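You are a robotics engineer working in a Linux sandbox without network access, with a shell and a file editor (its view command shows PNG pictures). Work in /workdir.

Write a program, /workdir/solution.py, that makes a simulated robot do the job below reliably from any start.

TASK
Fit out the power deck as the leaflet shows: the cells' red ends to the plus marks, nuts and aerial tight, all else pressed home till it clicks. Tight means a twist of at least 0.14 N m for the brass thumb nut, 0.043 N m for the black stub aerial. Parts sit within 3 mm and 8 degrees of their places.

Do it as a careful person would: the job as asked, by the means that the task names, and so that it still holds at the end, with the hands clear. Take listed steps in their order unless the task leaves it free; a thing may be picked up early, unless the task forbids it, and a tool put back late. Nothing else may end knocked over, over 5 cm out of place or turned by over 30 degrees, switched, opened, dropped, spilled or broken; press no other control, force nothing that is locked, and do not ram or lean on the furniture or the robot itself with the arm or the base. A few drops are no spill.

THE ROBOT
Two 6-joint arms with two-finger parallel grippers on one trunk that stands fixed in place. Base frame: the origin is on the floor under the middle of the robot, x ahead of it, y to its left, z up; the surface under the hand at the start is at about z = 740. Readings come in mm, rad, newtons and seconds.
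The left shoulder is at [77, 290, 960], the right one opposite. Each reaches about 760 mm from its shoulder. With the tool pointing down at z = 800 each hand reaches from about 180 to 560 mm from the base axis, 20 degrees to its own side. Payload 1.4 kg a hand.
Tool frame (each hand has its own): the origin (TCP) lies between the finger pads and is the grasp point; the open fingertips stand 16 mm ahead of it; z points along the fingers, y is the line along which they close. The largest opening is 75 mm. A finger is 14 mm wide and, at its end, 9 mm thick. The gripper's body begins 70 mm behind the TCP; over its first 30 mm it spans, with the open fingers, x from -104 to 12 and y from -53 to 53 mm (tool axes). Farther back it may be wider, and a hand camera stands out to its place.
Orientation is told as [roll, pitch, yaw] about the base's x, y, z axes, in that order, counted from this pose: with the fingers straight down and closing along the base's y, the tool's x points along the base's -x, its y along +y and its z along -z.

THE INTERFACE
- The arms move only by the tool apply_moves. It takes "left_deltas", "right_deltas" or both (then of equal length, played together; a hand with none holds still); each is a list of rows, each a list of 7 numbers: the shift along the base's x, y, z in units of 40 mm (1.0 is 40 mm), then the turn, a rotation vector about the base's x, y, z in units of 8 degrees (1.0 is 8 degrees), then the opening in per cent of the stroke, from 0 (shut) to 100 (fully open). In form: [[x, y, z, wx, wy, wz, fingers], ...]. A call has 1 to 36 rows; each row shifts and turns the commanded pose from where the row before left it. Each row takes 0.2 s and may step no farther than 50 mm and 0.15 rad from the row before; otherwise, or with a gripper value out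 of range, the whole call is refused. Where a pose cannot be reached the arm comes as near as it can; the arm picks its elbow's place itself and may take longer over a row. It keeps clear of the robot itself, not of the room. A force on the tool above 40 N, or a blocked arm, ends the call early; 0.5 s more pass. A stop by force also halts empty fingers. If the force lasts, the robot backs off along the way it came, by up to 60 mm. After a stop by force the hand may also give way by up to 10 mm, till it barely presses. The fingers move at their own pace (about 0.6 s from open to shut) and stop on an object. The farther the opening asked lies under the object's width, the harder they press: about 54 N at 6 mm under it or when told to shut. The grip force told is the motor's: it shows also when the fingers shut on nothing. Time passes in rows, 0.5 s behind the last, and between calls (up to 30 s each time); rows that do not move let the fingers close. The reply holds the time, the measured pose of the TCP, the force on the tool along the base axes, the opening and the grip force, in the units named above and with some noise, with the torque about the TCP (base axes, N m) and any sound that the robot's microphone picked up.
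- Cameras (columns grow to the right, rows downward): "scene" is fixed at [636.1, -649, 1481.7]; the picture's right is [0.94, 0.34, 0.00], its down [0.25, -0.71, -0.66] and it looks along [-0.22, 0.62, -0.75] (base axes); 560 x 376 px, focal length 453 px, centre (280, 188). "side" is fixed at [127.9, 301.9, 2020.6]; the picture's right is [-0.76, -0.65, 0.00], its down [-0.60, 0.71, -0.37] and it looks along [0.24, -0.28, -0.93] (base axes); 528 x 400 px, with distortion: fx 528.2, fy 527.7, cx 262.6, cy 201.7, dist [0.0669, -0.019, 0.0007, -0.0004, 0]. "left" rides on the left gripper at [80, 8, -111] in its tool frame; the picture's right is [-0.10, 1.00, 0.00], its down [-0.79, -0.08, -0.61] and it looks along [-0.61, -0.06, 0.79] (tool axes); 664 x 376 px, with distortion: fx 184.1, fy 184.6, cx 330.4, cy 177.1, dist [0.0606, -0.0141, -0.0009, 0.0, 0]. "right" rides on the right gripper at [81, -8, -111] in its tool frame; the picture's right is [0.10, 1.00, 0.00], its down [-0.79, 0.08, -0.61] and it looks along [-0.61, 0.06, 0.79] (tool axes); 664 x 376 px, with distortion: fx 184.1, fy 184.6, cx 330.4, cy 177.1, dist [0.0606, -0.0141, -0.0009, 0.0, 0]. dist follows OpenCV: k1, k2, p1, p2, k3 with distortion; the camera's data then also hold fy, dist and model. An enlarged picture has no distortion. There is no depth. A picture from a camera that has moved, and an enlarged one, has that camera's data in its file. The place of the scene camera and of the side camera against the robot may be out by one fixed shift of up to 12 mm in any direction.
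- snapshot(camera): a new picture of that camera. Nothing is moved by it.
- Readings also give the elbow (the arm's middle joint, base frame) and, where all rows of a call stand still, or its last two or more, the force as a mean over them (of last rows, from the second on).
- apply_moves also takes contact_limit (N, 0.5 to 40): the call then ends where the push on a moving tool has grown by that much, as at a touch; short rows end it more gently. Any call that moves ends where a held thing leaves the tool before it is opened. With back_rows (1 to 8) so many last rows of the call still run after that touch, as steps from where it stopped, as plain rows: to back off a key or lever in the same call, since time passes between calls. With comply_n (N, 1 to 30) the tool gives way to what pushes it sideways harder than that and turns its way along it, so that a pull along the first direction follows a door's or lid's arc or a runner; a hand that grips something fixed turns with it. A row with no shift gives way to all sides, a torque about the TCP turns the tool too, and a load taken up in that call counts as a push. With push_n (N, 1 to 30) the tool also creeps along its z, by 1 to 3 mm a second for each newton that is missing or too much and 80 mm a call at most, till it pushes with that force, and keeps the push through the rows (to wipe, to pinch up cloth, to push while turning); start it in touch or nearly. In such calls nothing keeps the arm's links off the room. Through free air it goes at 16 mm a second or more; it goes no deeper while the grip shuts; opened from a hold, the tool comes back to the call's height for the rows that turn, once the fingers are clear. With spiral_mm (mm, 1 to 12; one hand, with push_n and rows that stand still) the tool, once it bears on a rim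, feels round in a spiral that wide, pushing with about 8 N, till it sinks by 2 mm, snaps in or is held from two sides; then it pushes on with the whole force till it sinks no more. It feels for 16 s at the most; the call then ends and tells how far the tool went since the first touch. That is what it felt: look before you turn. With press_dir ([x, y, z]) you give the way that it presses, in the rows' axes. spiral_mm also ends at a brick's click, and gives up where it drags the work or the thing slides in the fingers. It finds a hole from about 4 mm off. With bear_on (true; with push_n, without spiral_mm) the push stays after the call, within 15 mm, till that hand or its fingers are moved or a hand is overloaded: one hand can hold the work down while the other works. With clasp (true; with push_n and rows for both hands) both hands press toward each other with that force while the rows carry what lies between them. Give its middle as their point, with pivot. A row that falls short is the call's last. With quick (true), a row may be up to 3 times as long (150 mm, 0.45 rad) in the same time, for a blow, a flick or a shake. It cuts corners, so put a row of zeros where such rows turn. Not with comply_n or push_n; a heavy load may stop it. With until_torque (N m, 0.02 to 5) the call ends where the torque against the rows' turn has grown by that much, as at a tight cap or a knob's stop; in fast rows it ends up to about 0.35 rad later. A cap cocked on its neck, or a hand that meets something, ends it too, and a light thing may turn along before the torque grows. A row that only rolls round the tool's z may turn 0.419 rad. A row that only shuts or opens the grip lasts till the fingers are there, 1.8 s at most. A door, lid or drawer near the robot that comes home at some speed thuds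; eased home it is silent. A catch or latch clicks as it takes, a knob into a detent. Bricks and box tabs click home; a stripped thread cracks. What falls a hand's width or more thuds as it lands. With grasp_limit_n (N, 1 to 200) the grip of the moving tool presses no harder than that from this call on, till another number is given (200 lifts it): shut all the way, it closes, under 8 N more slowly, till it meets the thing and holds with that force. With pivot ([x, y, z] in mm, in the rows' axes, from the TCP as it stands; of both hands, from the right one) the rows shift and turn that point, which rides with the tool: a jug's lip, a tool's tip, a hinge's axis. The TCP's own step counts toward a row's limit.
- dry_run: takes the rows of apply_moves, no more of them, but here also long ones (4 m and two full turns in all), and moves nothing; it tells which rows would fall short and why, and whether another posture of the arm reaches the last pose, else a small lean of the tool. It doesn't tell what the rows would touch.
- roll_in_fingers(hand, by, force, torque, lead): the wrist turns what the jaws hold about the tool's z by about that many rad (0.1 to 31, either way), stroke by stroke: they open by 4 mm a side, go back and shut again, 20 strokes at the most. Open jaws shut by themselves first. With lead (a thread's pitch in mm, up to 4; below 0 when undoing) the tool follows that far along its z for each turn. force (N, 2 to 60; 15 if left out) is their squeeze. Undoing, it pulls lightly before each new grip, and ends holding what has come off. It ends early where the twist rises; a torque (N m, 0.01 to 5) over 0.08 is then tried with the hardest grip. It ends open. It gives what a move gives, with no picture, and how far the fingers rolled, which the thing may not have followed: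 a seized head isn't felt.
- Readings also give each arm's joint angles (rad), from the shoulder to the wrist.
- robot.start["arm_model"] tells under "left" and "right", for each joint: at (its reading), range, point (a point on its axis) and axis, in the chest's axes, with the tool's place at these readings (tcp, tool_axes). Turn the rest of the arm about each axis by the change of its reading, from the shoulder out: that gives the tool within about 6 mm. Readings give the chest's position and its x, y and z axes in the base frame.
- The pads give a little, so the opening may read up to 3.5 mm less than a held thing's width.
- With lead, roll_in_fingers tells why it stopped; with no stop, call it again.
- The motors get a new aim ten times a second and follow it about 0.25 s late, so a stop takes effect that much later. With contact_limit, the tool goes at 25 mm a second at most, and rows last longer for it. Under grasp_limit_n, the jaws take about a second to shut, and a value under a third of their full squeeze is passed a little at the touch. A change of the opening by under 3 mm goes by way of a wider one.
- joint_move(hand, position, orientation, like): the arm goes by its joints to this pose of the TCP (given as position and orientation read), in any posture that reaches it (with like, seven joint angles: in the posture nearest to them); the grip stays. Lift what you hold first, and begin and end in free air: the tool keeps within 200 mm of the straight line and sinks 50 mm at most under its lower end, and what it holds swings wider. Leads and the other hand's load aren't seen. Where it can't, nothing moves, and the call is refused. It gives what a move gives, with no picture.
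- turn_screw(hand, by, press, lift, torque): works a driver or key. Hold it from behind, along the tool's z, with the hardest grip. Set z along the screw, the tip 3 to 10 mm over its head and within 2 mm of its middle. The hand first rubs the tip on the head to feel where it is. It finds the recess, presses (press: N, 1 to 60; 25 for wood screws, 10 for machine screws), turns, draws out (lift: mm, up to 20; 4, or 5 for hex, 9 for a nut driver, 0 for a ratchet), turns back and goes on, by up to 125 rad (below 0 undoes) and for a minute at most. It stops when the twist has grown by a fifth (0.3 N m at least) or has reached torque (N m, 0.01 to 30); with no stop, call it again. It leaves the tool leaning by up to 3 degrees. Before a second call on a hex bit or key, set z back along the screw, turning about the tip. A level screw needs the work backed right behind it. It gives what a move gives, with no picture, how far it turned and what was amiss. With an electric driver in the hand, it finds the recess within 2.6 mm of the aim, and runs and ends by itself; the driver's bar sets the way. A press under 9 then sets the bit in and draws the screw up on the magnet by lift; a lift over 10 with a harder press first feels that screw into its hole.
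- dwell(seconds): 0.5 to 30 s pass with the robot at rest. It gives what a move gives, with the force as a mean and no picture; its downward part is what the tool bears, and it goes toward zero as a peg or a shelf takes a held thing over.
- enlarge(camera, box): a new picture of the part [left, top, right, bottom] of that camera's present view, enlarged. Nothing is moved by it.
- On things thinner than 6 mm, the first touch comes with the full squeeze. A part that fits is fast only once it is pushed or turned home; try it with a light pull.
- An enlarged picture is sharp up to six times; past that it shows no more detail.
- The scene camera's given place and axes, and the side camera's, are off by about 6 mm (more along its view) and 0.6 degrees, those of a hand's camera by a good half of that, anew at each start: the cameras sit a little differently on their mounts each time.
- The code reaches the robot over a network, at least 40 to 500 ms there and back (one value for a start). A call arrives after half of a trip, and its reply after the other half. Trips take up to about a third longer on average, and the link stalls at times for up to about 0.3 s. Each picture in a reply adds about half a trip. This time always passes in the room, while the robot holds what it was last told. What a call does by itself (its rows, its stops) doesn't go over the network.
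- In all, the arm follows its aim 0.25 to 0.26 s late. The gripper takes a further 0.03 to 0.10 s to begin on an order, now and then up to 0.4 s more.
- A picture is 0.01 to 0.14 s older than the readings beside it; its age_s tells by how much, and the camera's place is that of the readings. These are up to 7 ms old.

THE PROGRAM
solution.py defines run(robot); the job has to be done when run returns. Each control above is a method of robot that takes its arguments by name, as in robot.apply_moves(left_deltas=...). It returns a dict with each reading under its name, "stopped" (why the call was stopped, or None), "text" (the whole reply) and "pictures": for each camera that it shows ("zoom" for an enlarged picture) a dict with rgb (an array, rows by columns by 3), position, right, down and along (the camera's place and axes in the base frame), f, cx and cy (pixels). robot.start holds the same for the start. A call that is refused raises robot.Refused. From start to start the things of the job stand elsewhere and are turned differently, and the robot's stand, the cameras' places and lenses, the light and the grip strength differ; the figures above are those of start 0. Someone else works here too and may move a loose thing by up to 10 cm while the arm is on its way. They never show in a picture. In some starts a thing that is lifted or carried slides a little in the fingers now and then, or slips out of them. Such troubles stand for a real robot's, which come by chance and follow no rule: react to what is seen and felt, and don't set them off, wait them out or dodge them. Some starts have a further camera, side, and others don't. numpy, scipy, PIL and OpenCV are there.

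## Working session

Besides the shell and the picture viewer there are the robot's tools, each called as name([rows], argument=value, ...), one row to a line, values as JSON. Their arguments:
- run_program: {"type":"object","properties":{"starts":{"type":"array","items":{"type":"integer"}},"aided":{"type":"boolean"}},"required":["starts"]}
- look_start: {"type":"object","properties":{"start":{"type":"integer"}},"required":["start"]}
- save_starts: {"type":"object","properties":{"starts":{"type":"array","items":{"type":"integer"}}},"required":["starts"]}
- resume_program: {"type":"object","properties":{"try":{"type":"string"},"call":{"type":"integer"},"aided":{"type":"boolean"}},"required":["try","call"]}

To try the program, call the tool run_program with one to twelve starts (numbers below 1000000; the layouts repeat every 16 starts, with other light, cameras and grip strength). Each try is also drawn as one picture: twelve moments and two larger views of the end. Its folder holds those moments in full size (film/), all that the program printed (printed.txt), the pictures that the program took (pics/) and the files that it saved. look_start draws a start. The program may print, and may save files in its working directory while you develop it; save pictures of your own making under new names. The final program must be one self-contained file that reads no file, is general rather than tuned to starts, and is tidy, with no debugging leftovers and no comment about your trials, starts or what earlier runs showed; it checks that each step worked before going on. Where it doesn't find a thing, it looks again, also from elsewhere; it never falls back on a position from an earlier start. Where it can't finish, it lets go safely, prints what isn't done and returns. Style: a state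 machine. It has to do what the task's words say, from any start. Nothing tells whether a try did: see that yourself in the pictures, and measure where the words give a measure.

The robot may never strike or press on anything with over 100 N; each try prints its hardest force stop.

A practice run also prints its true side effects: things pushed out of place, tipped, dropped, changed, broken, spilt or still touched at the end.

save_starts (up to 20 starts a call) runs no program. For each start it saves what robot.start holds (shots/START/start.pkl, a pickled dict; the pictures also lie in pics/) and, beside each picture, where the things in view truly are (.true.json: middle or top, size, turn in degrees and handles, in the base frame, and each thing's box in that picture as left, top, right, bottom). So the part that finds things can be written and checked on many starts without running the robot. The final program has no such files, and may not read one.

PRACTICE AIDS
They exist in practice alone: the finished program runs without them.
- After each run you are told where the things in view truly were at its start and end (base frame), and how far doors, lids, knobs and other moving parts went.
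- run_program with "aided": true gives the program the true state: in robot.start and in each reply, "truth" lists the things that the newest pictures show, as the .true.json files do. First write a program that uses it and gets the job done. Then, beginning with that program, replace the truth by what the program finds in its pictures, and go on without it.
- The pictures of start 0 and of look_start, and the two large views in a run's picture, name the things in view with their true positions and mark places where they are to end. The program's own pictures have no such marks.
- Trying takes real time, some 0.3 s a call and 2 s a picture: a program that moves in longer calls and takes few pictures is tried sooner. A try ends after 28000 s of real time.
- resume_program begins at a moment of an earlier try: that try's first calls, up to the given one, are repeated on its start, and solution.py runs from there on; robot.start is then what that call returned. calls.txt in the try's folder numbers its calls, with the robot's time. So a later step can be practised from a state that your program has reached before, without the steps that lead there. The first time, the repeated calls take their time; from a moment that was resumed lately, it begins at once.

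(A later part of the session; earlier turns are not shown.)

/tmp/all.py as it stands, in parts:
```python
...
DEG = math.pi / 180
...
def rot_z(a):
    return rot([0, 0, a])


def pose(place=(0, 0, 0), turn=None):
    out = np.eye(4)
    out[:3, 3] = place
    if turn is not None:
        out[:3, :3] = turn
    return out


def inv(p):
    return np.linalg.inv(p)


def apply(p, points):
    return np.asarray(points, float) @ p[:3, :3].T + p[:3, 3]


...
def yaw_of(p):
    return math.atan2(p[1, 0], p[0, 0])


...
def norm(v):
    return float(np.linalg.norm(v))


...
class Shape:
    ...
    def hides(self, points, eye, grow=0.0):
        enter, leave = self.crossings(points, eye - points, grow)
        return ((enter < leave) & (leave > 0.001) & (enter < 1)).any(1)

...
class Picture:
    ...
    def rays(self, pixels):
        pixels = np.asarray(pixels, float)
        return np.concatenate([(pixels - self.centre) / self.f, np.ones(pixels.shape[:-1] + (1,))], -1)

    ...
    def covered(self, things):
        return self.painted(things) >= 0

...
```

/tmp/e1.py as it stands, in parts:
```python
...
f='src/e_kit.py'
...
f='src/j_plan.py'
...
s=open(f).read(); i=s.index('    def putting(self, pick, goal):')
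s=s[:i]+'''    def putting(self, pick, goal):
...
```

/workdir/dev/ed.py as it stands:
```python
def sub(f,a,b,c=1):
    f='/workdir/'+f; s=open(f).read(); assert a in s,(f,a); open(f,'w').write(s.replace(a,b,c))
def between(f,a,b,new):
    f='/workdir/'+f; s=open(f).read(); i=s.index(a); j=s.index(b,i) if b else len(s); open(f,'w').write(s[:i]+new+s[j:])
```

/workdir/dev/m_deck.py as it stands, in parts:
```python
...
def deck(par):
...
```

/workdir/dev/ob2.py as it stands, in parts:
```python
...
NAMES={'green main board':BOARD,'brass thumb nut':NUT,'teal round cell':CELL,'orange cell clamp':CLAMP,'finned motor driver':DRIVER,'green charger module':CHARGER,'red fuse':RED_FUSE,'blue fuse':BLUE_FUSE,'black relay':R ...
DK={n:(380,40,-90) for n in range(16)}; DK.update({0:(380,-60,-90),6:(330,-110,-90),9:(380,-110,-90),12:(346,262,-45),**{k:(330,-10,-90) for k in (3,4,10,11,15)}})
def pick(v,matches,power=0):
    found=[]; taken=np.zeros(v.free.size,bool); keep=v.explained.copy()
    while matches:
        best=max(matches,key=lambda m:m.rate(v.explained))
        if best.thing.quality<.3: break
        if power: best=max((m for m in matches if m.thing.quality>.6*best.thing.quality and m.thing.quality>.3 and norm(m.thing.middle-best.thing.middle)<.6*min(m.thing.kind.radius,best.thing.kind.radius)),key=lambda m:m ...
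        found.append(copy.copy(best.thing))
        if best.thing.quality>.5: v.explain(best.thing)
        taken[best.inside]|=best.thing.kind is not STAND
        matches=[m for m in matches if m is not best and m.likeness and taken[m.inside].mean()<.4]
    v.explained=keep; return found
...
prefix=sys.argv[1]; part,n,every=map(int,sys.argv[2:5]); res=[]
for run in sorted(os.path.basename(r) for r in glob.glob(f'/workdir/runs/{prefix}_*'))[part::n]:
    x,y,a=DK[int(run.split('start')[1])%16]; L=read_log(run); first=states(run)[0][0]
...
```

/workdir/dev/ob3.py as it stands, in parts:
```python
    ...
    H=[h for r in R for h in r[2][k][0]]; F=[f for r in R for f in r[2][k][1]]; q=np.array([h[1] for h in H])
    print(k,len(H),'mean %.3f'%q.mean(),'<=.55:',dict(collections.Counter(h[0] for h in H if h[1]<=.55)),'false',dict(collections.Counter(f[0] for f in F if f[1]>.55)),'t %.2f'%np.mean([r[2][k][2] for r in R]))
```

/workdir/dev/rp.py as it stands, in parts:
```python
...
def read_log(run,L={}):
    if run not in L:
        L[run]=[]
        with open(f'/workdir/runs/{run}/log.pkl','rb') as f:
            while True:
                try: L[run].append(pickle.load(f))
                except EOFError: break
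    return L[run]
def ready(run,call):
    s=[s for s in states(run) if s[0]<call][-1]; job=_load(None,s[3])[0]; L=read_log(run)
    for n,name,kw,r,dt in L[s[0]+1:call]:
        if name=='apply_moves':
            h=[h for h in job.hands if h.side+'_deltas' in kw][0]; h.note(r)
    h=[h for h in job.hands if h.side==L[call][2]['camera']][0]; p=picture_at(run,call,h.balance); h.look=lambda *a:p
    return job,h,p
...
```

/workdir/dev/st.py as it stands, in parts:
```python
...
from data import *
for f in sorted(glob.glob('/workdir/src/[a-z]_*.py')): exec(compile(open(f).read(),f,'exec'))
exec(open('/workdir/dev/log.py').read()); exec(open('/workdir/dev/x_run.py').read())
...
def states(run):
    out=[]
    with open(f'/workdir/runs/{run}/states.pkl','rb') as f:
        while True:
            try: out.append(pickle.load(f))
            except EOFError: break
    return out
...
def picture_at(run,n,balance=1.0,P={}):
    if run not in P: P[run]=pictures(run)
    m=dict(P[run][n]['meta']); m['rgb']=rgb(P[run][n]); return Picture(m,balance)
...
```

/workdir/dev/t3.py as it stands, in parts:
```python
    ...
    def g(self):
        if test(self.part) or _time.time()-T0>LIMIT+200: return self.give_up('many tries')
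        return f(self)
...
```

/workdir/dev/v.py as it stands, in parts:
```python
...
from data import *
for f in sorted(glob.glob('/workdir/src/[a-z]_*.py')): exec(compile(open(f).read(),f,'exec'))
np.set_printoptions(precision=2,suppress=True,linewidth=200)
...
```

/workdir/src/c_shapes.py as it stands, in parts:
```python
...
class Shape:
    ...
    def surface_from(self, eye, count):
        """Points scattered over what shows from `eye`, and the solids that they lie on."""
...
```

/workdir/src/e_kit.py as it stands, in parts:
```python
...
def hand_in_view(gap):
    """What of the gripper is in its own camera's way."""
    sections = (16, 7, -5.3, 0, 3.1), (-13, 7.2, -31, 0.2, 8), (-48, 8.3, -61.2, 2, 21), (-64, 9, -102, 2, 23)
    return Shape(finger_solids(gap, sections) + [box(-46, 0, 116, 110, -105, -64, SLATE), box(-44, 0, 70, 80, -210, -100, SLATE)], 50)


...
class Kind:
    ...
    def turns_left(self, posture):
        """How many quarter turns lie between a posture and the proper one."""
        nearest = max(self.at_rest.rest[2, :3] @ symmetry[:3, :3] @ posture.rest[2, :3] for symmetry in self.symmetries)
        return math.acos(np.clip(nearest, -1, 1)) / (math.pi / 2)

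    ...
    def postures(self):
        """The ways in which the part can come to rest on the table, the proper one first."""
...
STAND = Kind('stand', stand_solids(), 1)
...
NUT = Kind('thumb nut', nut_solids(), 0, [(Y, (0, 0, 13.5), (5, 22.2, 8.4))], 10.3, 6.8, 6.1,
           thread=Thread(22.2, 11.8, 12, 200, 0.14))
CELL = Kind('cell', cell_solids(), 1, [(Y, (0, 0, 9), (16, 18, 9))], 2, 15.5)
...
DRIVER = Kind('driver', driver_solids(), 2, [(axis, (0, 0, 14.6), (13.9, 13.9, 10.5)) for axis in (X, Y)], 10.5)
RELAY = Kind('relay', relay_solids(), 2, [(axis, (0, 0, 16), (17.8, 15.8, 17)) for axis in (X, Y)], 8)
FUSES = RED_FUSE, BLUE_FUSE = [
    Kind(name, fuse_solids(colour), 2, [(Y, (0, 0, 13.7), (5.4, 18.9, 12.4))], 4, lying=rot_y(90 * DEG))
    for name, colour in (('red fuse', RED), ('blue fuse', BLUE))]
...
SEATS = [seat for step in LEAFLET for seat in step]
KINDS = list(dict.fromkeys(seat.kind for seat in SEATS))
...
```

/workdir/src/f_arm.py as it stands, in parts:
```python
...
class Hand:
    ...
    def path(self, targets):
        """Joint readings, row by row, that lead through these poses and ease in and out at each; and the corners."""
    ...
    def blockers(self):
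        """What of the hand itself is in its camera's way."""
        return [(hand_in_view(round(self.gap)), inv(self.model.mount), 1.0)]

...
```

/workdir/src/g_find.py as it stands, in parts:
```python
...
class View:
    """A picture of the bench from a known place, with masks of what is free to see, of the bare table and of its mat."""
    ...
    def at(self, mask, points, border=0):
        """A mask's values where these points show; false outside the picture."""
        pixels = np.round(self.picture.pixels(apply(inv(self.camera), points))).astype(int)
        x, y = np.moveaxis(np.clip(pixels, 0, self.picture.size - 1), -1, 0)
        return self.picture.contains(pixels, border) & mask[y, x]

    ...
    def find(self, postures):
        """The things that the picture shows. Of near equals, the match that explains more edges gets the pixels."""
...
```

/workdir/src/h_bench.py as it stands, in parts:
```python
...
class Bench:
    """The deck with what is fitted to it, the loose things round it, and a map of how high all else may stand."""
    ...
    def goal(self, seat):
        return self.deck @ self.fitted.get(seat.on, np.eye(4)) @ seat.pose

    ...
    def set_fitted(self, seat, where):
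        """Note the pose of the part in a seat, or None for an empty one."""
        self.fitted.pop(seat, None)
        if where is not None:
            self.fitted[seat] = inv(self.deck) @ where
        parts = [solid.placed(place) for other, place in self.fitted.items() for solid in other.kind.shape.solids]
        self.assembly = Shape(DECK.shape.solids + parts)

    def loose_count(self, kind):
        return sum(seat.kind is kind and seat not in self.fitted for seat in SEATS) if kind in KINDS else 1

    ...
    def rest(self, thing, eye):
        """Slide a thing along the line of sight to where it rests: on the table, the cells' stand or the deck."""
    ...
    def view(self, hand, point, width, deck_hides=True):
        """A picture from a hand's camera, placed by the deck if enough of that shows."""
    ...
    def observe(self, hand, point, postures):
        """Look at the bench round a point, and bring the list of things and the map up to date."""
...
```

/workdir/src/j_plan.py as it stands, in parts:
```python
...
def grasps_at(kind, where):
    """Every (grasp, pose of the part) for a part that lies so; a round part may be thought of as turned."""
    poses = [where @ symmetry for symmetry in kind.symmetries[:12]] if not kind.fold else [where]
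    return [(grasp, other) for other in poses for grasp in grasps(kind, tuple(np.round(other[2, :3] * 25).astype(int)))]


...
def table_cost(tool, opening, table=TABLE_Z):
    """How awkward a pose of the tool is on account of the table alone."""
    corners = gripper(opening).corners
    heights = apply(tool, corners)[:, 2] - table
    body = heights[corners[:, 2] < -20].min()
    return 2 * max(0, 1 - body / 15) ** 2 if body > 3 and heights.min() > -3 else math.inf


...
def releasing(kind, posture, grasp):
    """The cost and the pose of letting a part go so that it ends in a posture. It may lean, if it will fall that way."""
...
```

```bash
cd /workdir; export OPENBLAS_NUM_THREADS=1; cat > dev/po.py <<'EOF'
exec(open('/workdir/dev/st.py').read()); import time
for K in KINDS:
    print(K.name, 'com', K.centre_of_mass)
    for r,P in enumerate(K.postures):
        G={id(g):g for g,s in grasps_at(K,P.rest) if g.cost<3.5 and table_cost(s@g.tool,g.opening,0)<9}.values()
        best=[]
        for Q in K.postures:
            best.append(round(min([g.cost+table_cost(P.rest@g.tool,g.opening,0)+releasing(K,Q,g)[0] for g in G],default=math.inf),1))
        print('  ',r,P.rest[2,:3],'turns %.2f'%K.turns_left(P),'h %.1f'%apply(P.rest,K.centre_of_mass)[2],len(G),'min tilt %.0f'%min([g.tilt/DEG for g in G],default=999),[float(b) for b in best])
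EOF
python3 dev/po.py
```

```text
board com [-1.    0.51  2.52]
   0 [0. 0. 1.] turns 0.00 h 2.5 116 min tilt 0 [0.5]
thumb nut com [-0.    0.   11.73]
   0 [0. 0. 1.] turns 0.00 h 11.7 68 min tilt 0 [0.4, inf, 0.7, 4.2]
   1 [ 0.  0. -1.] turns 2.00 h 6.0 48 min tilt 128 [inf, 0.2, inf, 1.2]
   2 [0.85 0.   0.52] turns 0.65 h 10.6 186 min tilt 7 [0.6, 3.0, 0.5, 0.0]
   3 [1. 0. 0.] turns 1.00 h 11.1 142 min tilt 38 [1.2, 0.9, 0.5, 0.0]
cell com [ 3.49 -0.    9.  ]
   0 [0. 0. 1.] turns 0.00 h 9.1 253 min tilt 0 [0.0]
clamp com [0.  0.  5.3]
   0 [0. 0. 1.] turns 0.00 h 5.3 152 min tilt 0 [0.0, 3.2]
   1 [1. 0. 0.] turns 1.00 h 8.0 0 min tilt 999 [inf, inf]
charger com [2.03 0.   7.3 ]
   0 [0. 0. 1.] turns 0.00 h 7.3 176 min tilt 0 [0.3, inf, 1.1, 1.1, inf, inf, 0.9]
   1 [ 0.11  0.   -0.99] turns 1.93 h 9.6 133 min tilt 128 [inf, 0.1, inf, inf, 2.0, 2.0, inf]
   2 [0.   0.83 0.56] turns 0.62 h 9.0 91 min tilt 7 [0.6, inf, 0.8, inf, inf, 0.3, 4.4]
   3 [ 0.   -0.83  0.56] turns 0.62 h 9.0 91 min tilt 7 [0.6, inf, inf, 0.8, 0.3, inf, 4.4]
   4 [ 0.   -0.82 -0.57] turns 1.38 h 10.5 95 min tilt 75 [inf, 0.3, inf, 0.8, 0.2, inf, 10.1]
   5 [ 0.    0.82 -0.57] turns 1.38 h 10.5 95 min tilt 75 [inf, 0.3, 0.8, inf, inf, 0.2, 10.1]
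   6 [-0.83 -0.    0.55] turns 0.63 h 11.5 82 min tilt 7 [0.4, inf, 1.6, 1.6, 5.7, 5.7, 0.6]
driver com [0.   0.   8.19]
   0 [0. 0. 1.] turns 0.00 h 8.2 320 min tilt 0 [0.1, 1.0, 4.0, 0.8, inf, 3.8, inf]
   1 [-0.93  0.    0.38] turns 0.75 h 7.7 133 min tilt 15 [0.9, 0.5, 0.3, 2.7, inf, inf, inf]
   2 [1. 0. 0.] turns 1.00 h 8.0 97 min tilt 38 [1.9, 0.5, 0.3, 4.4, 6.0, inf, 1.4]
   3 [0.   0.93 0.37] turns 0.76 h 10.5 160 min tilt 15 [0.7, 2.1, 4.0, 0.3, 0.0, 0.0, inf]
   4 [ 0.   -0.94 -0.34] turns 1.22 h 10.5 128 min tilt 60 [3.0, 3.7, 4.1, 0.3, 0.0, 0.1, 0.3]
   5 [0. 1. 0.] turns 1.00 h 10.9 150 min tilt 38 [1.4, 3.1, 4.0, 0.3, 0.0, 0.0, 0.8]
   6 [-0. -0. -1.] turns 2.00 h 11.7 204 min tilt 128 [inf, inf, 7.3, inf, 0.7, inf, 0.1]
blue fuse com [ 0.    0.   13.02]
   0 [-1.  0.  0.] turns 0.00 h 2.7 50 min tilt 38 [0.3]
red fuse com [ 0.    0.   13.02]
   0 [-1.  0.  0.] turns 0.00 h 2.7 50 min tilt 38 [0.3]
relay com [ 0.    0.   13.62]
   0 [0. 0. 1.] turns 0.00 h 13.6 328 min tilt 0 [0.0, 0.6, 0.7, inf]
   1 [0. 1. 0.] turns 1.00 h 7.9 152 min tilt 38 [0.8, 0.1, 3.3, 0.9]
   2 [1. 0. 0.] turns 1.00 h 8.9 152 min tilt 38 [0.9, 3.3, 0.3, 1.0]
   3 [-0. -0. -1.] turns 2.00 h 11.4 288 min tilt 128 [inf, 0.8, 1.1, 0.0]
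receiver com [0.08 0.   7.57]
   0 [0. 0. 1.] turns 0.00 h 7.6 272 min tilt 0 [0.0, 1.1, 1.1, inf, inf, inf]
   1 [ 0. -1.  0.] turns 1.00 h 10.9 138 min tilt 38 [1.1, 0.2, inf, 1.2, 0.2, inf]
   2 [0. 1. 0.] turns 1.00 h 10.9 138 min tilt 38 [1.1, inf, 0.2, 1.2, inf, 0.2]
   3 [ 0.18  0.   -0.98] turns 1.88 h 10.9 238 min tilt 120 [inf, 1.9, 1.9, 0.0, 0.5, 0.5]
   4 [ 0.   -0.64 -0.77] turns 1.56 h 12.0 136 min tilt 90 [inf, 0.3, inf, 0.3, 0.2, 0.6]
   5 [ 0.    0.64 -0.77] turns 1.56 h 12.0 136 min tilt 90 [inf, inf, 0.3, 0.3, 0.6, 0.2]
arming link com [-0.   -0.   12.59]
   0 [0. 0. 1.] turns 0.00 h 12.6 328 min tilt 0 [0.0, 1.0, 0.6]
   1 [0. 1. 0.] turns 1.00 h 6.0 116 min tilt 38 [2.6, 0.3, 7.5]
   2 [-1. -0.  0.] turns 1.00 h 9.6 152 min tilt 38 [0.8, 3.6, 0.1]
aerial com [-0.    0.   16.92]
   0 [0. 0. 1.] turns 0.00 h 16.9 72 min tilt 0 [0.1, 0.7]
   1 [1. 0. 0.] turns 1.00 h 7.2 142 min tilt 38 [1.1, 0.0]
```

```bash
cd /workdir; export OPENBLAS_NUM_THREADS=1; cat dev/rp.py; cat src/c_shapes.py | sed -n 1,150p; (time python3 dev/fake.py 0 ) 2>&1 | tail -5
```

```text
# replay an observation: rp.py run:call ... -> pics/m.png
exec(open('/workdir/dev/st.py').read()); import os
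def read_log(run,L={}):
    if run not in L:
        L[run]=[]
        with open(f'/workdir/runs/{run}/log.pkl','rb') as f:
            while True:
                try: L[run].append(pickle.load(f))
                except EOFError: break
    return L[run]
def ready(run,call):
    s=[s for s in states(run) if s[0]<call][-1]; job=_load(None,s[3])[0]; L=read_log(run)
    for n,name,kw,r,dt in L[s[0]+1:call]:
        if name=='apply_moves':
            h=[h for h in job.hands if h.side+'_deltas' in kw][0]; h.note(r)
    h=[h for h in job.hands if h.side==L[call][2]['camera']][0]; p=picture_at(run,call,h.balance); h.look=lambda *a:p
    return job,h,p
if __name__=='__main__':
    ims=[]
    for a in sys.argv[1:]:
        run,call=a.split(':'); job,h,p=ready(run,int(call)); b=job.bench
        v=b.view(h,None,0); post=[(k,q) for k,q in job.postures if b.loose_count(k)]
        ms=[Match(v,t) for t in v.candidates(post)]
        for m in ms: m.rate(v.explained); print('  ',m.thing.kind.name,apply(inv(b.deck),m.thing.middle).round(),'score %.2f agree %.2f like %.2f q %.2f'%(m.fit.score,m.agreement,m.likeness,m.thing.quality),m.fit.count,'support %.0f'%m.fit.support)
        ims.append(overlay(p,[(m.thing.kind.shape,m.fit.pose) for m in ms if m.thing.quality>.3],None,1))
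        ims[-1][v.mat&(np.indices(v.mat.shape).sum(0)%8==0)]=255
    cv2.imwrite('/workdir/pics/m.png',np.vstack([np.hstack((ims+[ims[0]*0])[i:i+2]) for i in range(0,len(ims),2)])[:,:,::-1])


# ---------------------------------------------------------------------------
# Shapes: things are made of convex solids whose edges may be rounded
# ---------------------------------------------------------------------------

PALETTE = np.array([(215, 212, 200), (230, 230, 235), (180, 185, 195), (88, 95, 110), (55, 58, 68), (36, 37, 42),
                    (200, 165, 65), (205, 165, 30), (190, 50, 55), (215, 115, 45), (30, 115, 75), (55, 150, 165),
                    (45, 85, 195), (110, 50, 150), (160, 125, 85)])
(CREAM, WHITE, STEEL, GREY, SLATE, BLACK,
 BRASS, YELLOW, RED, ORANGE, GREEN, TEAL,
 BLUE, PURPLE, WOOD) = range(len(PALETTE))


class Solid:
    """The hull of two rings of corners, grown all round by `rounding`."""

    def __init__(self, lower, upper, colour, rounding=0.0, smooth=False, trust=1.0, crease=0.4):
        self.rings = np.array([lower, upper], float)
        if self.normals()[-1] @ (self.rings[1].mean(0) - self.rings[0].mean(0)) < 0:
            self.rings = self.rings[:, ::-1]
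        self.colour, self.rounding, self.smooth = colour, rounding, smooth
        self.trust, self.crease = trust, crease

    def placed(self, where):
        return Solid(*apply(where, self.rings), self.colour, self.rounding, self.smooth, self.trust, self.crease)

    def normals(self):
        """Outward normals of the sides, then of the lower and the upper end."""
        lower, upper = self.rings
        ahead, above = np.roll(lower, -1, 0), np.roll(upper, -1, 0)
        sides = np.cross(above - lower, upper - ahead)
        ends = [np.cross(ring - ring[0], np.roll(ring, -1, 0) - ring[0]).sum(0) for ring in self.rings]
        normals = np.vstack([sides, -ends[0], ends[1]])
        return normals / np.linalg.norm(normals, axis=1, keepdims=True)

    def faces(self):
        lower, upper = self.rings
        return [*np.stack([lower, np.roll(lower, -1, 0), np.roll(upper, -1, 0), upper], 1), lower, upper]


def box(x, y, width, depth, z0, z1, colour, rounding=0.0, **look):
    corners = np.array([[-1, -1], [1, -1], [1, 1], [-1, 1]]) * [width / 2 - rounding, depth / 2 - rounding] + [x, y]
    return Solid(*(np.c_[corners, np.full(4, z)] for z in (z0 + rounding, z1 - rounding)), colour, rounding, **look)


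def cylinder(x, y, diameter, z0, z1, colour, rounding=0.0, top=None, sides=24, **look):
    angles = np.arange(sides) * 2 * math.pi / sides
    circle = np.c_[np.cos(angles), np.sin(angles)] / math.cos(math.pi / sides) ** 0.6
    rings = [np.c_[circle * (d / 2 - rounding) + [x, y], np.full(sides, z)]
             for d, z in ((diameter, z0 + rounding), (top or diameter, z1 - rounding))]
    return Solid(*rings, colour, rounding, smooth=True, **look)


def socket(x, y, width, depth, z0, z1, colour, wall=2.5, lead=1.2, **look):
    """Four walls round a hole, bevelled at its mouth."""
    section = [(0, z0), (0, z1), (wall - lead, z1), (wall, z1 - lead), (wall, z0)]
    mitres = [[(x + i * (width / 2 - inset), y + j * (depth / 2 - inset), z) for inset, z in section]
              for i, j in ((-1, -1), (1, -1), (1, 1), (-1, 1))]
    return [Solid(mitres[k - 1], mitres[k], colour, **look) for k in range(4)]


def patch(x, y, width, depth, z, colour, trust=1.0):
    """A flat mark on a level face."""
    return box(x, y, width, depth, z, z + 0.02, colour, trust=trust, crease=0)


def spot(x, y, diameter, z, colour, trust=1.0):
    """A round mark or hole on a level face."""
    return cylinder(x, y, diameter, z, z + 0.02, colour, trust=trust, crease=0)


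class Shape:
    """Solids in one frame, with points along their edges to be matched against pictures."""

    def __init__(self, solids, spacing=1.2, counts=None):
        self.solids = solids
        self.corners = np.vstack([s.rings.reshape(-1, 3) for s in solids])
        self.colours = np.array([s.colour for s in solids])
        edges, planes, self.first_plane = [], [], []
        for index, solid in enumerate(solids):
            normals, (lower, upper) = solid.normals(), solid.rings
            n, sides = len(lower), normals[:-2]
            for a, b, other, crease in ((lower, np.roll(lower, -1, 0), normals[[-2] * n], solid.crease),
                                        (upper, np.roll(upper, -1, 0), normals[[-1] * n], solid.crease),
                                        (lower, upper, np.roll(sides, 1, 0), 0 if solid.smooth else solid.crease)):
                edges.append(np.c_[a, b, sides, other, np.tile([solid.rounding, solid.trust, crease, index], (n, 1))])
            anchors = np.vstack([lower, lower[:1], upper[:1]])
            self.first_plane.append(sum(map(len, planes)))
            planes.append(np.c_[normals, (normals * anchors).sum(1) + 0.55 * solid.rounding - 0.06])
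        edges, self.planes = np.vstack(edges), np.vstack(planes)
        lengths = np.linalg.norm(edges[:, 3:6] - edges[:, :3], axis=1)
        self.counts = np.diff(np.round(np.r_[0, np.cumsum(lengths)] / spacing)).astype(int) if counts is None else counts
        which = np.repeat(np.arange(len(edges)), self.counts)
        along = (np.arange(len(which)) - (np.cumsum(self.counts) - self.counts)[which] + 0.5) / self.counts[which]
        e = edges[which]
        self.points = e[:, :3] + (e[:, 3:6] - e[:, :3]) * along[:, None]
        self.tangents = (e[:, 3:6] - e[:, :3]) / lengths[which, None]
        self.face_a, self.face_b = e[:, 6:9], e[:, 9:12]
        self.rounding, self.trust, self.crease = e[:, 12:15].T
        self.owner = e[:, 15].astype(int)

    def cloud(self):
        """Points all over the shape, for keeping clear of it."""
        size = np.ptp(self.corners, axis=0)
        top, _ = self.surface_from(self.corners.mean(0) + [0, 0, 2000], int(size[0] * size[1] / 14))
        return np.vstack([(self.points + self.rounding[:, None] * (self.face_a + self.face_b) / 2)[::2], top])

    def edges_from(self, eye):
        """Every edge point as it shows from `eye`, its outward direction and its weight (0 if it faces away)."""
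        view = eye - self.points
        sees_a, sees_b = (self.face_a * view).sum(1) > 0, (self.face_b * view).sum(1) > 0
        middle = self.face_a + self.face_b
        middle /= np.linalg.norm(middle, axis=1, keepdims=True)
        outward = np.cross(self.tangents, view)
        outward /= np.linalg.norm(outward, axis=1, keepdims=True) * np.where((outward * middle).sum(1) < 0, -1, 1)[:, None]
        outline = sees_a != sees_b
        points = self.points + self.rounding[:, None] * np.where(outline[:, None], outward, middle)
        return points, outward, self.trust * np.where(outline, 1.0, self.crease * sees_a), outline

    def crossings(self, origins, directions, grow=0.0):
        """Where rays enter and leave each solid, in lengths of their direction vectors."""
        normals = self.planes[:, :3].T.astype(np.float32)
        room = (self.planes[:, 3] + grow).astype(np.float32) - origins.astype(np.float32) @ normals
        speed = directions.astype(np.float32) @ normals
        speed[speed == 0] = 1e-9
        when = room / speed
        return (np.maximum.reduceat(np.where(speed < 0, when, -np.inf), self.first_plane, axis=1),
                np.minimum.reduceat(np.where(speed > 0, when, np.inf), self.first_plane, axis=1))

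    def surface_from(self, eye, count):
        """Points scattered over what shows from `eye`, and the solids that they lie on."""
        low, high = self.corners.min(0), self.corners.max(0)
        rays = low + (high - low) * (np.arange(3 * count)[:, None] * [0.8191725, 0.6710436, 0.5497005] % 1) - eye
        enter, leave = self.crossings(eye[None], rays, 0.08)
        enter = np.where(enter < leave, enter, np.inf)
        hit = np.resize(np.flatnonzero(np.isfinite(enter.min(1))), count)
        return eye + rays[hit] * enter[hit].min(1, keepdims=True), enter[hit].argmin(1)

    def hides(self, points, eye, grow=0.0):
        enter, leave = self.crossings(points, eye - points, grow)
        return ((enter < leave) & (leave > 0.001) & (enter < 1)).any(1)

    def distance(self, points):
        """About how far each point lies outside the shape; negative inside."""
        outside = self.planes.astype(np.float32) @ np.vstack([points.T, -np.ones(len(points))]).astype(np.float32)
        return np.min([part.max(0) for part in np.split(outside, self.first_plane[1:])], axis=0)
0 boar L22(2.6) nut R0(0.4) s30 nut R41(4.7)> nut R0(0.4) s30 cell L0(0.1) cell L8(0.1) clam R0(0.0) char R0(0.5) driv R0(0.1) driv R0(0.3) RR fuse R30(10.0)> fuse R49(4.3) P115,-46/45/45 replan tilt 1.7 cost -2.3 [ -4.  -16.    1.7] False fuse R90(7.4)> fuse R41(4.0) P115,-46/45/41 replan tilt 2.0 cost -2.3 [-26.  -16.    1.7] False rela R8(0.4) rece L0(5.3)> rece L22(2.3) link R0(0.0) aeri R30(3.6)> aeri R0(0.2) s30 calls 626 rows 2799 t 1311 None 0 57s

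real	0m58.459s
user	0m57.474s
sys	0m0.944s
```

```bash
cd /workdir; export OPENBLAS_NUM_THREADS=1; (python3 -m cProfile -o /tmp/f.prof dev/fake.py 5 > /tmp/f.out 2>&1 &) ; cat > dev/prof.py <<'EOF'
__name__='x'
exec(open('/workdir/dev/rp.py').read()); import cProfile,pstats,time,re
VERBOSE=False
run='023_start129'
calls=[int(l.split()[0]) for l in open(f'/workdir/runs/{run}/dbg.txt') if ' observe ' in l]
print(len(calls),'observes', sum(' sight ' in l for l in open(f'/workdir/runs/{run}/dbg.txt')),'sights')
pr=cProfile.Profile()
for c in calls[8::3]:
    job,h,p=ready(run,c); b=job.bench; job.postures=[(k,k.usual) for k in (*KINDS,STAND)]
    for t in b.things: t.runners_up=[]
    t=time.time(); pr.enable(); b.observe(h,np.zeros(3),[(k,q) for k,q in job.postures if b.loose_count(k)]); pr.disable(); print(c,round(time.time()-t,1),end='; ')
pstats.Stats(pr).sort_stats('cumtime').print_stats(38)
EOF
python3 dev/prof.py 2>&1 | cut -c1-150 | sed 's#/workdir/src/##;s#/usr/local/lib/python3[.0-9]*/[a-z-]*/##' | tail -48; sleep 20; cat /tmp/f.out; python3 -c "
import pstats; pstats.Stats('/tmp/f.prof').sort_stats('cumtime').print_stats(30)" | cut -c1-130 | sed 's#/workdir/src/##' | tail -32
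```

```text
27 observes 144 sights
93 2.1; 313 1.3; 385 4.4; 462 2.2; 528 1.0; 692 0.5; 774 0.4;          2581367 function calls (2580367 primitive calls) in 12.095 seconds

   Ordered by: cumulative time
   List reduced from 428 to 38 due to restriction <38>

   ncalls  tottime  percall  cumtime  percall filename:lineno(function)
        7    0.023    0.003   12.095    1.728 h_bench.py:120(observe)
        7    0.002    0.000    9.858    1.408 g_find.py:177(find)
       67    0.001    0.000    6.394    0.095 g_find.py:169(refined)
       83    0.016    0.000    6.391    0.077 g_find.py:77(__init__)
      138    0.223    0.002    5.176    0.038 d_vision.py:112(__init__)
       15    0.005    0.000    4.849    0.323 d_vision.py:259(locate)
      833    0.103    0.000    4.117    0.005 d_vision.py:53(__init__)
     4798    1.715    0.000    3.678    0.001 c_shapes.py:122(crossings)
     3588    0.077    0.000    3.650    0.001 c_shapes.py:141(hides)
        7    0.017    0.002    3.444    0.492 g_find.py:147(candidates)
     1483    0.055    0.000    3.105    0.002 d_vision.py:322(match)
        7    0.001    0.000    1.943    0.278 h_bench.py:88(view)
     9596    1.923    0.000    1.923    0.000 {method 'reduceat' of 'numpy.ufunc' objects}
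       14    0.012    0.001    1.556    0.111 d_vision.py:241(search)
        7    0.001    0.000    1.210    0.173 f_arm.py:332(sight)
     1483    0.066    0.000    1.184    0.001 d_vision.py:303(seen_from)
    68221    1.072    0.000    1.072    0.000 {method 'reduce' of 'numpy.ufunc' objects}
     2356    0.839    0.000    0.912    0.000 d_vision.py:216(gather)
     1483    0.009    0.000    0.909    0.001 d_vision.py:226(colour_match)
     1948    0.289    0.000    0.754    0.000 c_shapes.py:110(edges_from)
     6187    0.009    0.000    0.550    0.000 {method 'mean' of 'numpy.ndarray' objects}
      873    0.022    0.000    0.540    0.001 d_vision.py:221(edge_match)
     2871    0.023    0.000    0.506    0.000 a_geom.py:75(difference)
        7    0.032    0.005    0.489    0.070 g_find.py:116(__init__)
       21    0.180    0.009    0.489    0.023 d_vision.py:193(__init__)
      523    0.103    0.000    0.434    0.001 d_vision.py:82(edge_candidates)
     2871    0.130    0.000    0.421    0.000 a_geom.py:28(rotvec)
     2629    0.064    0.000    0.410    0.000 d_vision.py:96(edge_jacobian)
        6    0.006    0.001    0.381    0.063 f_arm.py:88(learn)
    29369    0.360    0.000    0.371    0.000 a_geom.py:56(apply)
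      256    0.011    0.000    0.352    0.001 f_arm.py:71(predict)
     5932    0.018    0.000    0.337    0.000 d_vision.py:329(<genexpr>)
    19380    0.018    0.000    0.324    0.000 {method 'sum' of 'numpy.ndarray' objects}
      261    0.010    0.000    0.323    0.001 g_find.py:138(masks)
    15153    0.154    0.000    0.313    0.000 a_geom.py:20(rot)

Traceback (most recent call last):
  File "<string>", line 2, in <module>
    import pstats; pstats.Stats('/tmp/f.prof').sort_stats('cumtime').print_stats(30)
                   ~~~~~~~~~~~~^^^^^^^^^^^^^^^
FileNotFoundError: [Errno 2] No such file or directory: '/tmp/f.prof'
```

```bash
cd /workdir; sleep 30; cat /tmp/f.out; python3 -c "
import pstats; pstats.Stats('/tmp/f.prof').sort_stats('cumtime').print_stats(40)" | cut -c1-130 | sed 's#/workdir/src/##' | tail -42; cat src/b_kin.py | sed -n 1,75p
```

```text
5 boar L22(2.3) nut L0(0.4) s30 nut L41(4.7)> nut R0(0.4) s29 cell R22(1.1) cell L8(0.1) clam R0(4.2)> clam R22(1.2) char L8(1.0) driv R8(0.3) driv R30(2.3) fuse L52(4.4) P0,-55/45/45 replan tilt 5.5 cost -2.3 [ -4.  -16.    1.7] False fuse R98(7.7)> fuse L41(4.0) P0,-55/45/41 replan tilt 2.0 cost -2.3 [-26.  -16.    1.7] False rela L0(0.2) rece L8(2.4) link R45(5.4)> link R0(0.0) aeri R0(0.3) s30 calls 636 rows 2976 t 1358 None 0 56s
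    409/1    0.006    0.000   57.120   57.120 {built-in method builtins.exec}
        1    0.000    0.000   57.120   57.120 dev/fake.py:1(<module>)
        1    0.001    0.001   56.060   56.060 dev/fake.py:58(go)
       19    0.002    0.000   36.976    1.946 k_job.py:299(plan)
       19    0.000    0.000   36.853    1.940 j_plan.py:327(fetching)
       20    0.131    0.007   25.250    1.263 j_plan.py:241(picks)
       41    0.004    0.000   15.305    0.373 j_plan.py:69(grasps_at)
       25    0.444    0.018   15.300    0.612 j_plan.py:46(grasps)
    50291    0.394    0.000   14.088    0.000 j_plan.py:179(cost)
     7340    6.776    0.001   11.533    0.002 j_plan.py:24(place_pads)
     2224    0.005    0.000    9.850    0.004 j_plan.py:221(seating)
       62    0.002    0.000    9.492    0.153 k_job.py:78(travel)
    38835    0.269    0.000    8.845    0.000 f_arm.py:50(margin)
       74    0.006    0.000    7.841    0.106 i_move.py:35(route)
    12969    1.847    0.000    7.782    0.001 h_bench.py:14(clearance)
      123    0.084    0.001    7.457    0.061 i_move.py:18(closeness)
       20    0.001    0.000    7.384    0.369 j_plan.py:319(by_table)
       22    0.043    0.002    7.375    0.335 j_plan.py:292(staged)
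      262    0.122    0.000    6.978    0.027 j_plan.py:196(stroke)
     1672    0.002    0.000    5.885    0.004 j_plan.py:301(<lambda>)
     1672    0.008    0.000    5.884    0.004 j_plan.py:285(onward)
       20    0.001    0.000    5.379    0.269 k_job.py:279(choose)
    18306    1.672    0.000    5.344    0.000 c_shapes.py:145(distance)
       19    0.002    0.000    5.315    0.280 k_job.py:89(look_at)
   331678    2.470    0.000    5.241    0.000 a_geom.py:20(rot)
    22567    0.940    0.000    4.523    0.000 b_kin.py:33(frames)
   796063    4.373    0.000    4.373    0.000 {method 'reduce' of 'numpy.ufunc' objects}
    45910    1.052    0.000    4.340    0.000 b_kin.py:45(inverse)
       21    0.000    0.000    4.277    0.204 k_job.py:384(carry)
       21    0.001    0.000    4.223    0.201 j_plan.py:251(direct)
    29076    0.195    0.000    3.748    0.000 a_geom.py:75(difference)
     1490    0.088    0.000    3.321    0.002 j_plan.py:145(__init__)
    29127    0.820    0.000    3.042    0.000 a_geom.py:28(rotvec)
    11603    0.063    0.000    3.040    0.000 f_arm.py:39(bend)
    12194    0.068    0.000    3.027    0.000 j_plan.py:137(pivoted)
    48600    0.289    0.000    2.929    0.000 f_arm.py:21(foot)
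     2486    0.053    0.000    2.789    0.001 j_plan.py:210(entering)
    11603    0.305    0.000    2.744    0.000 f_arm.py:31(loads)
     5101    0.018    0.000    2.646    0.001 f_arm.py:42(tool)
      154    0.224    0.001    2.643    0.017 h_bench.py:62(obstacles)




# ---------------------------------------------------------------------------
# Arm kinematics
# ---------------------------------------------------------------------------

JOINTS = [0, 1, 3, 4, 5, 6]
UPRIGHT = np.array([0, 0, 90, 90, 90, 0]) * DEG
STRAIGHT_ELBOW = 0.24


class Kinematics:
    """Forward and inverse kinematics of one arm, from the robot's own arm model."""

    def __init__(self, start, side):
        model = start['arm_model'][side]
        chest = pose(start['chest position'])
        at = np.array(model['at'])[JOINTS]
        self.limits = np.array(model['range'])[JOINTS]
        self.points, self.axes = [], []
        link = chest
        for point, axis, turn in zip(np.array(model['point'])[JOINTS], np.array(model['axis'])[JOINTS], UPRIGHT - at):
            self.points.append(apply(link, point))
            self.axes.append(np.round(link[:3, :3] @ unit(axis)))
            link = link @ turned_about(point, rot(unit(axis) * turn))
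        self.points, self.axes = np.array(self.points), np.array(self.axes)
        self.tcp = pose(apply(link, model['tcp']), TOOL_DOWN)
        self.foot = np.r_[self.points[0, :2], 0.0]
        wrist = np.r_[self.points[5, :2], self.points[4, 2]]
        self.wrist_in_tool = apply(inv(self.tcp), wrist)
        self.wrist_drop = self.points[3, 2] - wrist[2]

    def frames(self, q):
        """The tool's pose, and each joint's point and axis, at joint angles q."""
        link, points, axes = np.eye(4), [], []
        for point, axis, turn in zip(self.points, self.axes, q - UPRIGHT):
            points.append(apply(link, point))
            axes.append(link[:3, :3] @ axis)
            link = link @ turned_about(point, rot(axis * turn))
        return link @ self.tcp, np.array(points), np.array(axes)

    def forward(self, q):
        return self.frames(q)[0]

    def inverse(self, tool):
        """Joint angles for a tool pose, or None where the wrist is too far out."""
        wrist = apply(tool, self.wrist_in_tool) - self.foot
        azimuth = math.atan2(wrist[1], wrist[0])
        turn = rot_z(-azimuth) @ tool[:3, :3] @ TOOL_DOWN
        pitch = math.atan2(turn[0, 2], turn[2, 2])
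        lean = -math.asin(np.clip(turn[1, 2], -1, 1))
        roll = math.atan2(turn[1, 0], turn[1, 1])
        shoulder, elbow, knuckle = ((p - self.foot)[[0, 2]] for p in self.points[1:4])
        reach = np.array([norm(wrist[:2]) + self.wrist_drop * math.sin(pitch),
                          wrist[2] + self.wrist_drop * math.cos(pitch)]) - shoulder
        upper, fore = elbow - shoulder, knuckle - elbow
        a, b, c = norm(upper), norm(fore), norm(reach)
        if not abs(a - b) + 20 < c < a + b - 0.5:
            return None
        rise = math.atan2(reach[1], reach[0])
        q2 = math.atan2(upper[1], upper[0]) - rise - math.acos((a * a + c * c - b * b) / (2 * a * c))
        q23 = math.atan2(fore[1], fore[0]) - rise + math.acos((b * b + c * c - a * a) / (2 * b * c))
        return UPRIGHT + [azimuth * self.axes[0, 2], q2, q23 - q2, pitch - q23,
                          lean * self.axes[4, 0], roll * self.axes[5, 2]]

    def margin(self, q):
        """How far the nearest joint is from its end; the elbow must also stay well bent."""
        room = np.minimum(q - self.limits[:, 0], self.limits[:, 1] - q)
        return float(min(room.min(), 0.64 * (q[2] - STRAIGHT_ELBOW) ** 2 - 0.08))

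    def length(self, start, end):
        """How many rows at full pace the way by the joints takes."""
        poses = [self.forward(start + (end - start) * share) for share in np.linspace(0, 1, 7)]
        steps = np.array([difference(a, b) for a, b in zip(poses, poses[1:])])
        return 6 * max(np.linalg.norm(steps[:, :3], axis=1).max() / 42, np.linalg.norm(steps[:, 3:], axis=1).max() / 0.13)
```

```bash
cd /workdir; export OPENBLAS_NUM_THREADS=1; cat > /tmp/b.py <<'EOF'
exec(open('/workdir/dev/st.py').read()); import time
b=Bench(np.eye(4))
for s in SEATS[:9]: b.set_fitted(s,b.goal(s))
def nearness(self,eye,rays,grow=0.0,mode=0):
    owner=np.repeat(np.arange(len(self.solids)),np.diff(np.r_[self.first_plane,len(self.planes)]))
    room=self.planes[:,3]+grow-self.planes[:,:3]@eye
    group=2*owner+(room>0); order=np.argsort(group); present,firsts=np.unique(group[order],return_index=True)
    v=(self.planes[:,:3]/-np.abs(room[:,None]))[order].astype(np.float32)@rays.T.astype(np.float32)
    least=np.full((2*len(self.solids),len(rays)),np.inf,np.float32)
    least[present]=np.minimum.reduceat(v,firsts) if mode==0 else [p.min(0) for p in np.split(v,firsts[1:])]
    return np.where(least[::2]>-least[1::2],least[::2],0)
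eye=np.array([50,-150,200.])
for S,n in ((b.assembly,1800),(b.assembly,400),(b.assembly,100),(DRIVER.shape,400),(hand_in_view(20),600),(NUT.shape,300)):
    P=S.points[np.linspace(0,len(S.points)-1,n).astype(int)]
    T=[]
    for f in (lambda:S.hides(P,eye),lambda:(nearness(S,eye,P-eye)>1.001).any(0),lambda:(nearness(S,eye,P-eye,mode=1)>1.001).any(0)):
        t=time.time()
        for _ in range(10): r=f()
        T.append(((time.time()-t)*100,r))
    print(len(S.planes),n,['%.2f'%t for t,_ in T],(T[0][1]!=T[1][1]).sum(),T[0][1].sum())
EOF
python3 /tmp/b.py
```

```text
1170 1800 ['30.01', '11.50', '2.82'] 0 1344
1170 400 ['4.89', '2.45', '1.34'] 0 291
1170 100 ['1.40', '0.76', '0.96'] 0 71
48 400 ['0.39', '0.24', '0.17'] 0 191
48 600 ['0.48', '0.33', '0.17'] 0 249
86 300 ['0.23', '0.17', '0.13'] 0 255
```

```bash
cd /workdir; cat > /tmp/e5.py <<'EOF'
exec(open('/workdir/dev/ed.py').read())
f='src/c_shapes.py'
between(f,'    def nearness(','    def surface_from','''    def nearness(self, eye, rays, grow=0.0):
        """For each solid and each ray from `eye`: the ray's length over the way to where it meets the solid, or 0."""
        normals, least = self.planes[:, :3], np.zeros((len(self.solids), 2, len(rays)), np.float32)
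        room = self.planes[:, 3] + grow - normals @ eye
        middle = rays.sum(0) / max(len(rays), 1)
        apart_from = (room < 0) & (normals @ middle - np.abs(normals) @ np.abs(rays - middle).max(0, initial=0) > room)
        planes = np.flatnonzero(~np.isin(self.plane_owner, self.plane_owner[apart_from]))
        sides = 2 * self.plane_owner[planes] + (room[planes] > 0)
        planes, sides = planes[np.argsort(sides)], np.sort(sides)
        crossings = (normals[planes] / -np.abs(room[planes, None])).astype(np.float32) @ rays.T.astype(np.float32)
        for side, first, count in zip(*np.unique(sides, return_index=True, return_counts=True)):
            least[side // 2, side % 2] = crossings[first:first + count].min(0)
        front, back = least[:, 0], -least[:, 1]
        return np.where(front > np.maximum(back, 0), front, 0)

''')
EOF
cp src/c_shapes.py /tmp/c_v1.py; python3 /tmp/e5.py; export OPENBLAS_NUM_THREADS=1; cat > /tmp/b.py <<'EOF'
exec(open('/workdir/dev/st.py').read()); import time
b=Bench(np.eye(4))
for s in SEATS[:9]: b.set_fitted(s,b.goal(s))
def cls(f):
    g=dict(globals()); exec(open(f).read(),g); return g['Shape']
A,B=cls('/workdir/old/src_023/c_shapes.py'),cls('/tmp/c_v1.py')
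eye=np.array([50,-150,200.])
for S,P in ((b.assembly,b.assembly.points[::8]),(b.assembly,DRIVER.shape.points+[30,90,0]),(b.assembly,DRIVER.shape.points+[-130,-90,0]),(b.assembly,DRIVER.shape.points+[30,30,10]),(DRIVER.shape,DRIVER.shape.points),(hand_in_view(20),DRIVER.shape.points),(NUT.shape,NUT.shape.points)):
    T=[]
    for X in (A(S.solids),B(S.solids),S):
        t=time.time()
        for _ in range(10): r=X.hides(P,eye)
        T.append(((time.time()-t)*100,r,X.surface_from(eye,150)))
    print(len(S.planes),len(P),['%.2f'%t[0] for t in T],(T[0][1]!=T[2][1]).sum(),T[0][1].sum(),abs(T[0][2][0]-T[1][2][0]).max(),abs(T[0][2][0]-T[2][2][0]).max())
EOF
python3 /tmp/b.py; cat /tmp/f.out
```

```text
1170 2281 ['47.89', '7.24', '6.56'] 0 1684 2.8553150826837737e-05 2.8553150826837737e-05
1170 1147 ['23.90', '3.90', '1.18'] 0 0 2.8553150826837737e-05 2.8553150826837737e-05
1170 1147 ['26.33', '5.09', '1.34'] 0 0 2.8553150826837737e-05 2.8553150826837737e-05
1170 1147 ['28.97', '4.25', '1.17'] 0 260 2.8553150826837737e-05 2.8553150826837737e-05
48 1147 ['1.00', '0.25', '0.33'] 0 539 2.774373103875405e-05 2.774373103875405e-05
48 1147 ['1.05', '0.23', '0.33'] 0 258 4.286938133191143e-05 4.286938133191143e-05
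86 867 ['0.62', '0.16', '0.26'] 0 737 3.272052808256376e-05 3.272052808256376e-05
5 boar L22(2.3) nut L0(0.4) s30 nut L41(4.7)> nut R0(0.4) s29 cell R22(1.1) cell L8(0.1) clam R0(4.2)> clam R22(1.2) char L8(1.0) driv R8(0.3) driv R30(2.3) fuse L52(4.4) P0,-55/45/45 replan tilt 5.5 cost -2.3 [ -4.  -16.    1.7] False fuse R98(7.7)> fuse L41(4.0) P0,-55/45/41 replan tilt 2.0 cost -2.3 [-26.  -16.    1.7] False rela L0(0.2) rece L8(2.4) link R45(5.4)> link R0(0.0) aeri R0(0.3) s30 calls 636 rows 2947 t 1353 None 0 45s
```

```bash
cd /workdir; sed -i "s#sorted(glob.glob('/workdir/src/\[a-z\]_\*.py'))#sorted(glob.glob('/workdir/'+__import__('os').environ.get('SRC','src')+'/[a-z]_*.py'))#" dev/st.py; sed -i "s/for h in job.hands: h.model.set_errors(h.model.errors)/for h in job.hands: getattr(h.model, 'set_errors', id)(h.model.errors)/" dev/x_run.py
cat > dev/ob4.py <<'EOF'
# detection benchmark with View.find: ob4.py prefix every out [wide]
exec(open('/workdir/dev/ob2.py').read().split("def pick")[0])
prefix,every,out=sys.argv[1],int(sys.argv[2]),sys.argv[3]; res=[]; t00=_time.process_time()
for run in sorted(os.path.basename(r) for r in glob.glob(f'/workdir/runs/{prefix}_*')):
    x,y,a=DK[int(run.split('start')[1])%16]; L=read_log(run)
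    cs=[int(l.split()[0]) for l in open(f'/workdir/runs/{run}/dbg.txt') if ' observe ' in l]; ch=[s[0] for s in states(run) if s[1]=='choose'][0]
    for call in [c for c in cs if ch<c<800][::every]:
        job,h,p=ready(run,call); b=job.bench; v=b.view(h,None,0); free0=~p.covered(h.blockers()+[(b.assembly,inv(h.camera)@b.deck,1.0)])
        found=v.find([(k,q) for k in (*KINDS,STAND) if b.loose_count(k) for q in ([k.usual]+k.postures[1:]*(len(sys.argv)>4 and k in (DRIVER,RELAY,NUT)))])
        T=b.deck@inv(pose([x,y,749],rot_z(a*DEG))); tr=[(NAMES[t['name']],apply(T,t['centre']),t) for t in L[call][3]['truth'] if t['name'] in NAMES]
        near=lambda f,K,c: f.kind is K and norm((f.middle-c)[:2])<16+.03*norm(c-b.deck[:3,3])
        def right(f,t):
            if not f.kind.fold or f.kind in FUSES or f.kind is CELL: return f.kind in FUSES or f.pose[2,2]>.9 or f.kind is CELL
            d=(yaw_of(inv(T)@f.pose)/DEG-t['yaw'])%(360/f.kind.fold); return f.pose[2,2]>.9 and min(d,360/f.kind.fold-d)<20
        hit=[(K.name,*max([(round(f.quality,2),right(f,t)) for f in found if near(f,K,c)],default=(0,True))) for K,c,t in tr if (t.get('tilt') or 0)<10+90*(K in FUSES) and v.at(free0,c+np.array([[0,0,0],[20,0,0],[-20,0,0],[0,20,0],[0,-20,0]]),25).all() and b.loose_count(K) and norm(apply(inv(b.deck),c)[:2]/[115,55])>1.2]
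        false=[(f.kind.name,round(float(f.quality),2),run,call) for f in found if f.kind is not STAND and f.quality>.5 and not any(near(f,K,c) for K,c,t in tr)]
        res.append((run,call,hit,false))
    read_log.__defaults__[0].clear(); picture_at.__defaults__[1].clear()
import collections; pickle.dump(res,open(out,'wb')); C=collections.Counter
H=[h for r in res for h in r[2]]; F=[f for r in res for f in r[3]]
print(len(res),len(H),'mean %.3f'%np.mean([h[1] for h in H]),'<=.55:',dict(C(h[0] for h in H if h[1]<=.55)),'wrong way',dict(C(h[0] for h in H if not h[2] and h[1]>.4)),'false',[f for f in F if f[1]>.55],'cpu %.0f'%(_time.process_time()-t00))
print({k:round(float(np.mean([h[1] for h in H if h[0]==k])),2) for k in C(h[0] for h in H)})
EOF
export OPENBLAS_NUM_THREADS=1; (SRC=old/src_023 python3 dev/ob4.py 023 3 /tmp/o_old.pkl 2>&1 | tail -3 > /tmp/o_old.txt &); time python3 dev/ob4.py 023 3 /tmp/o_new.pkl 2>&1 | tail -3; sleep 30; cat /tmp/o_old.txt
```

```text
Still running in the background as job /tmp/bash_jobs.1000/f430608a2dd2 (pid 5104).
```

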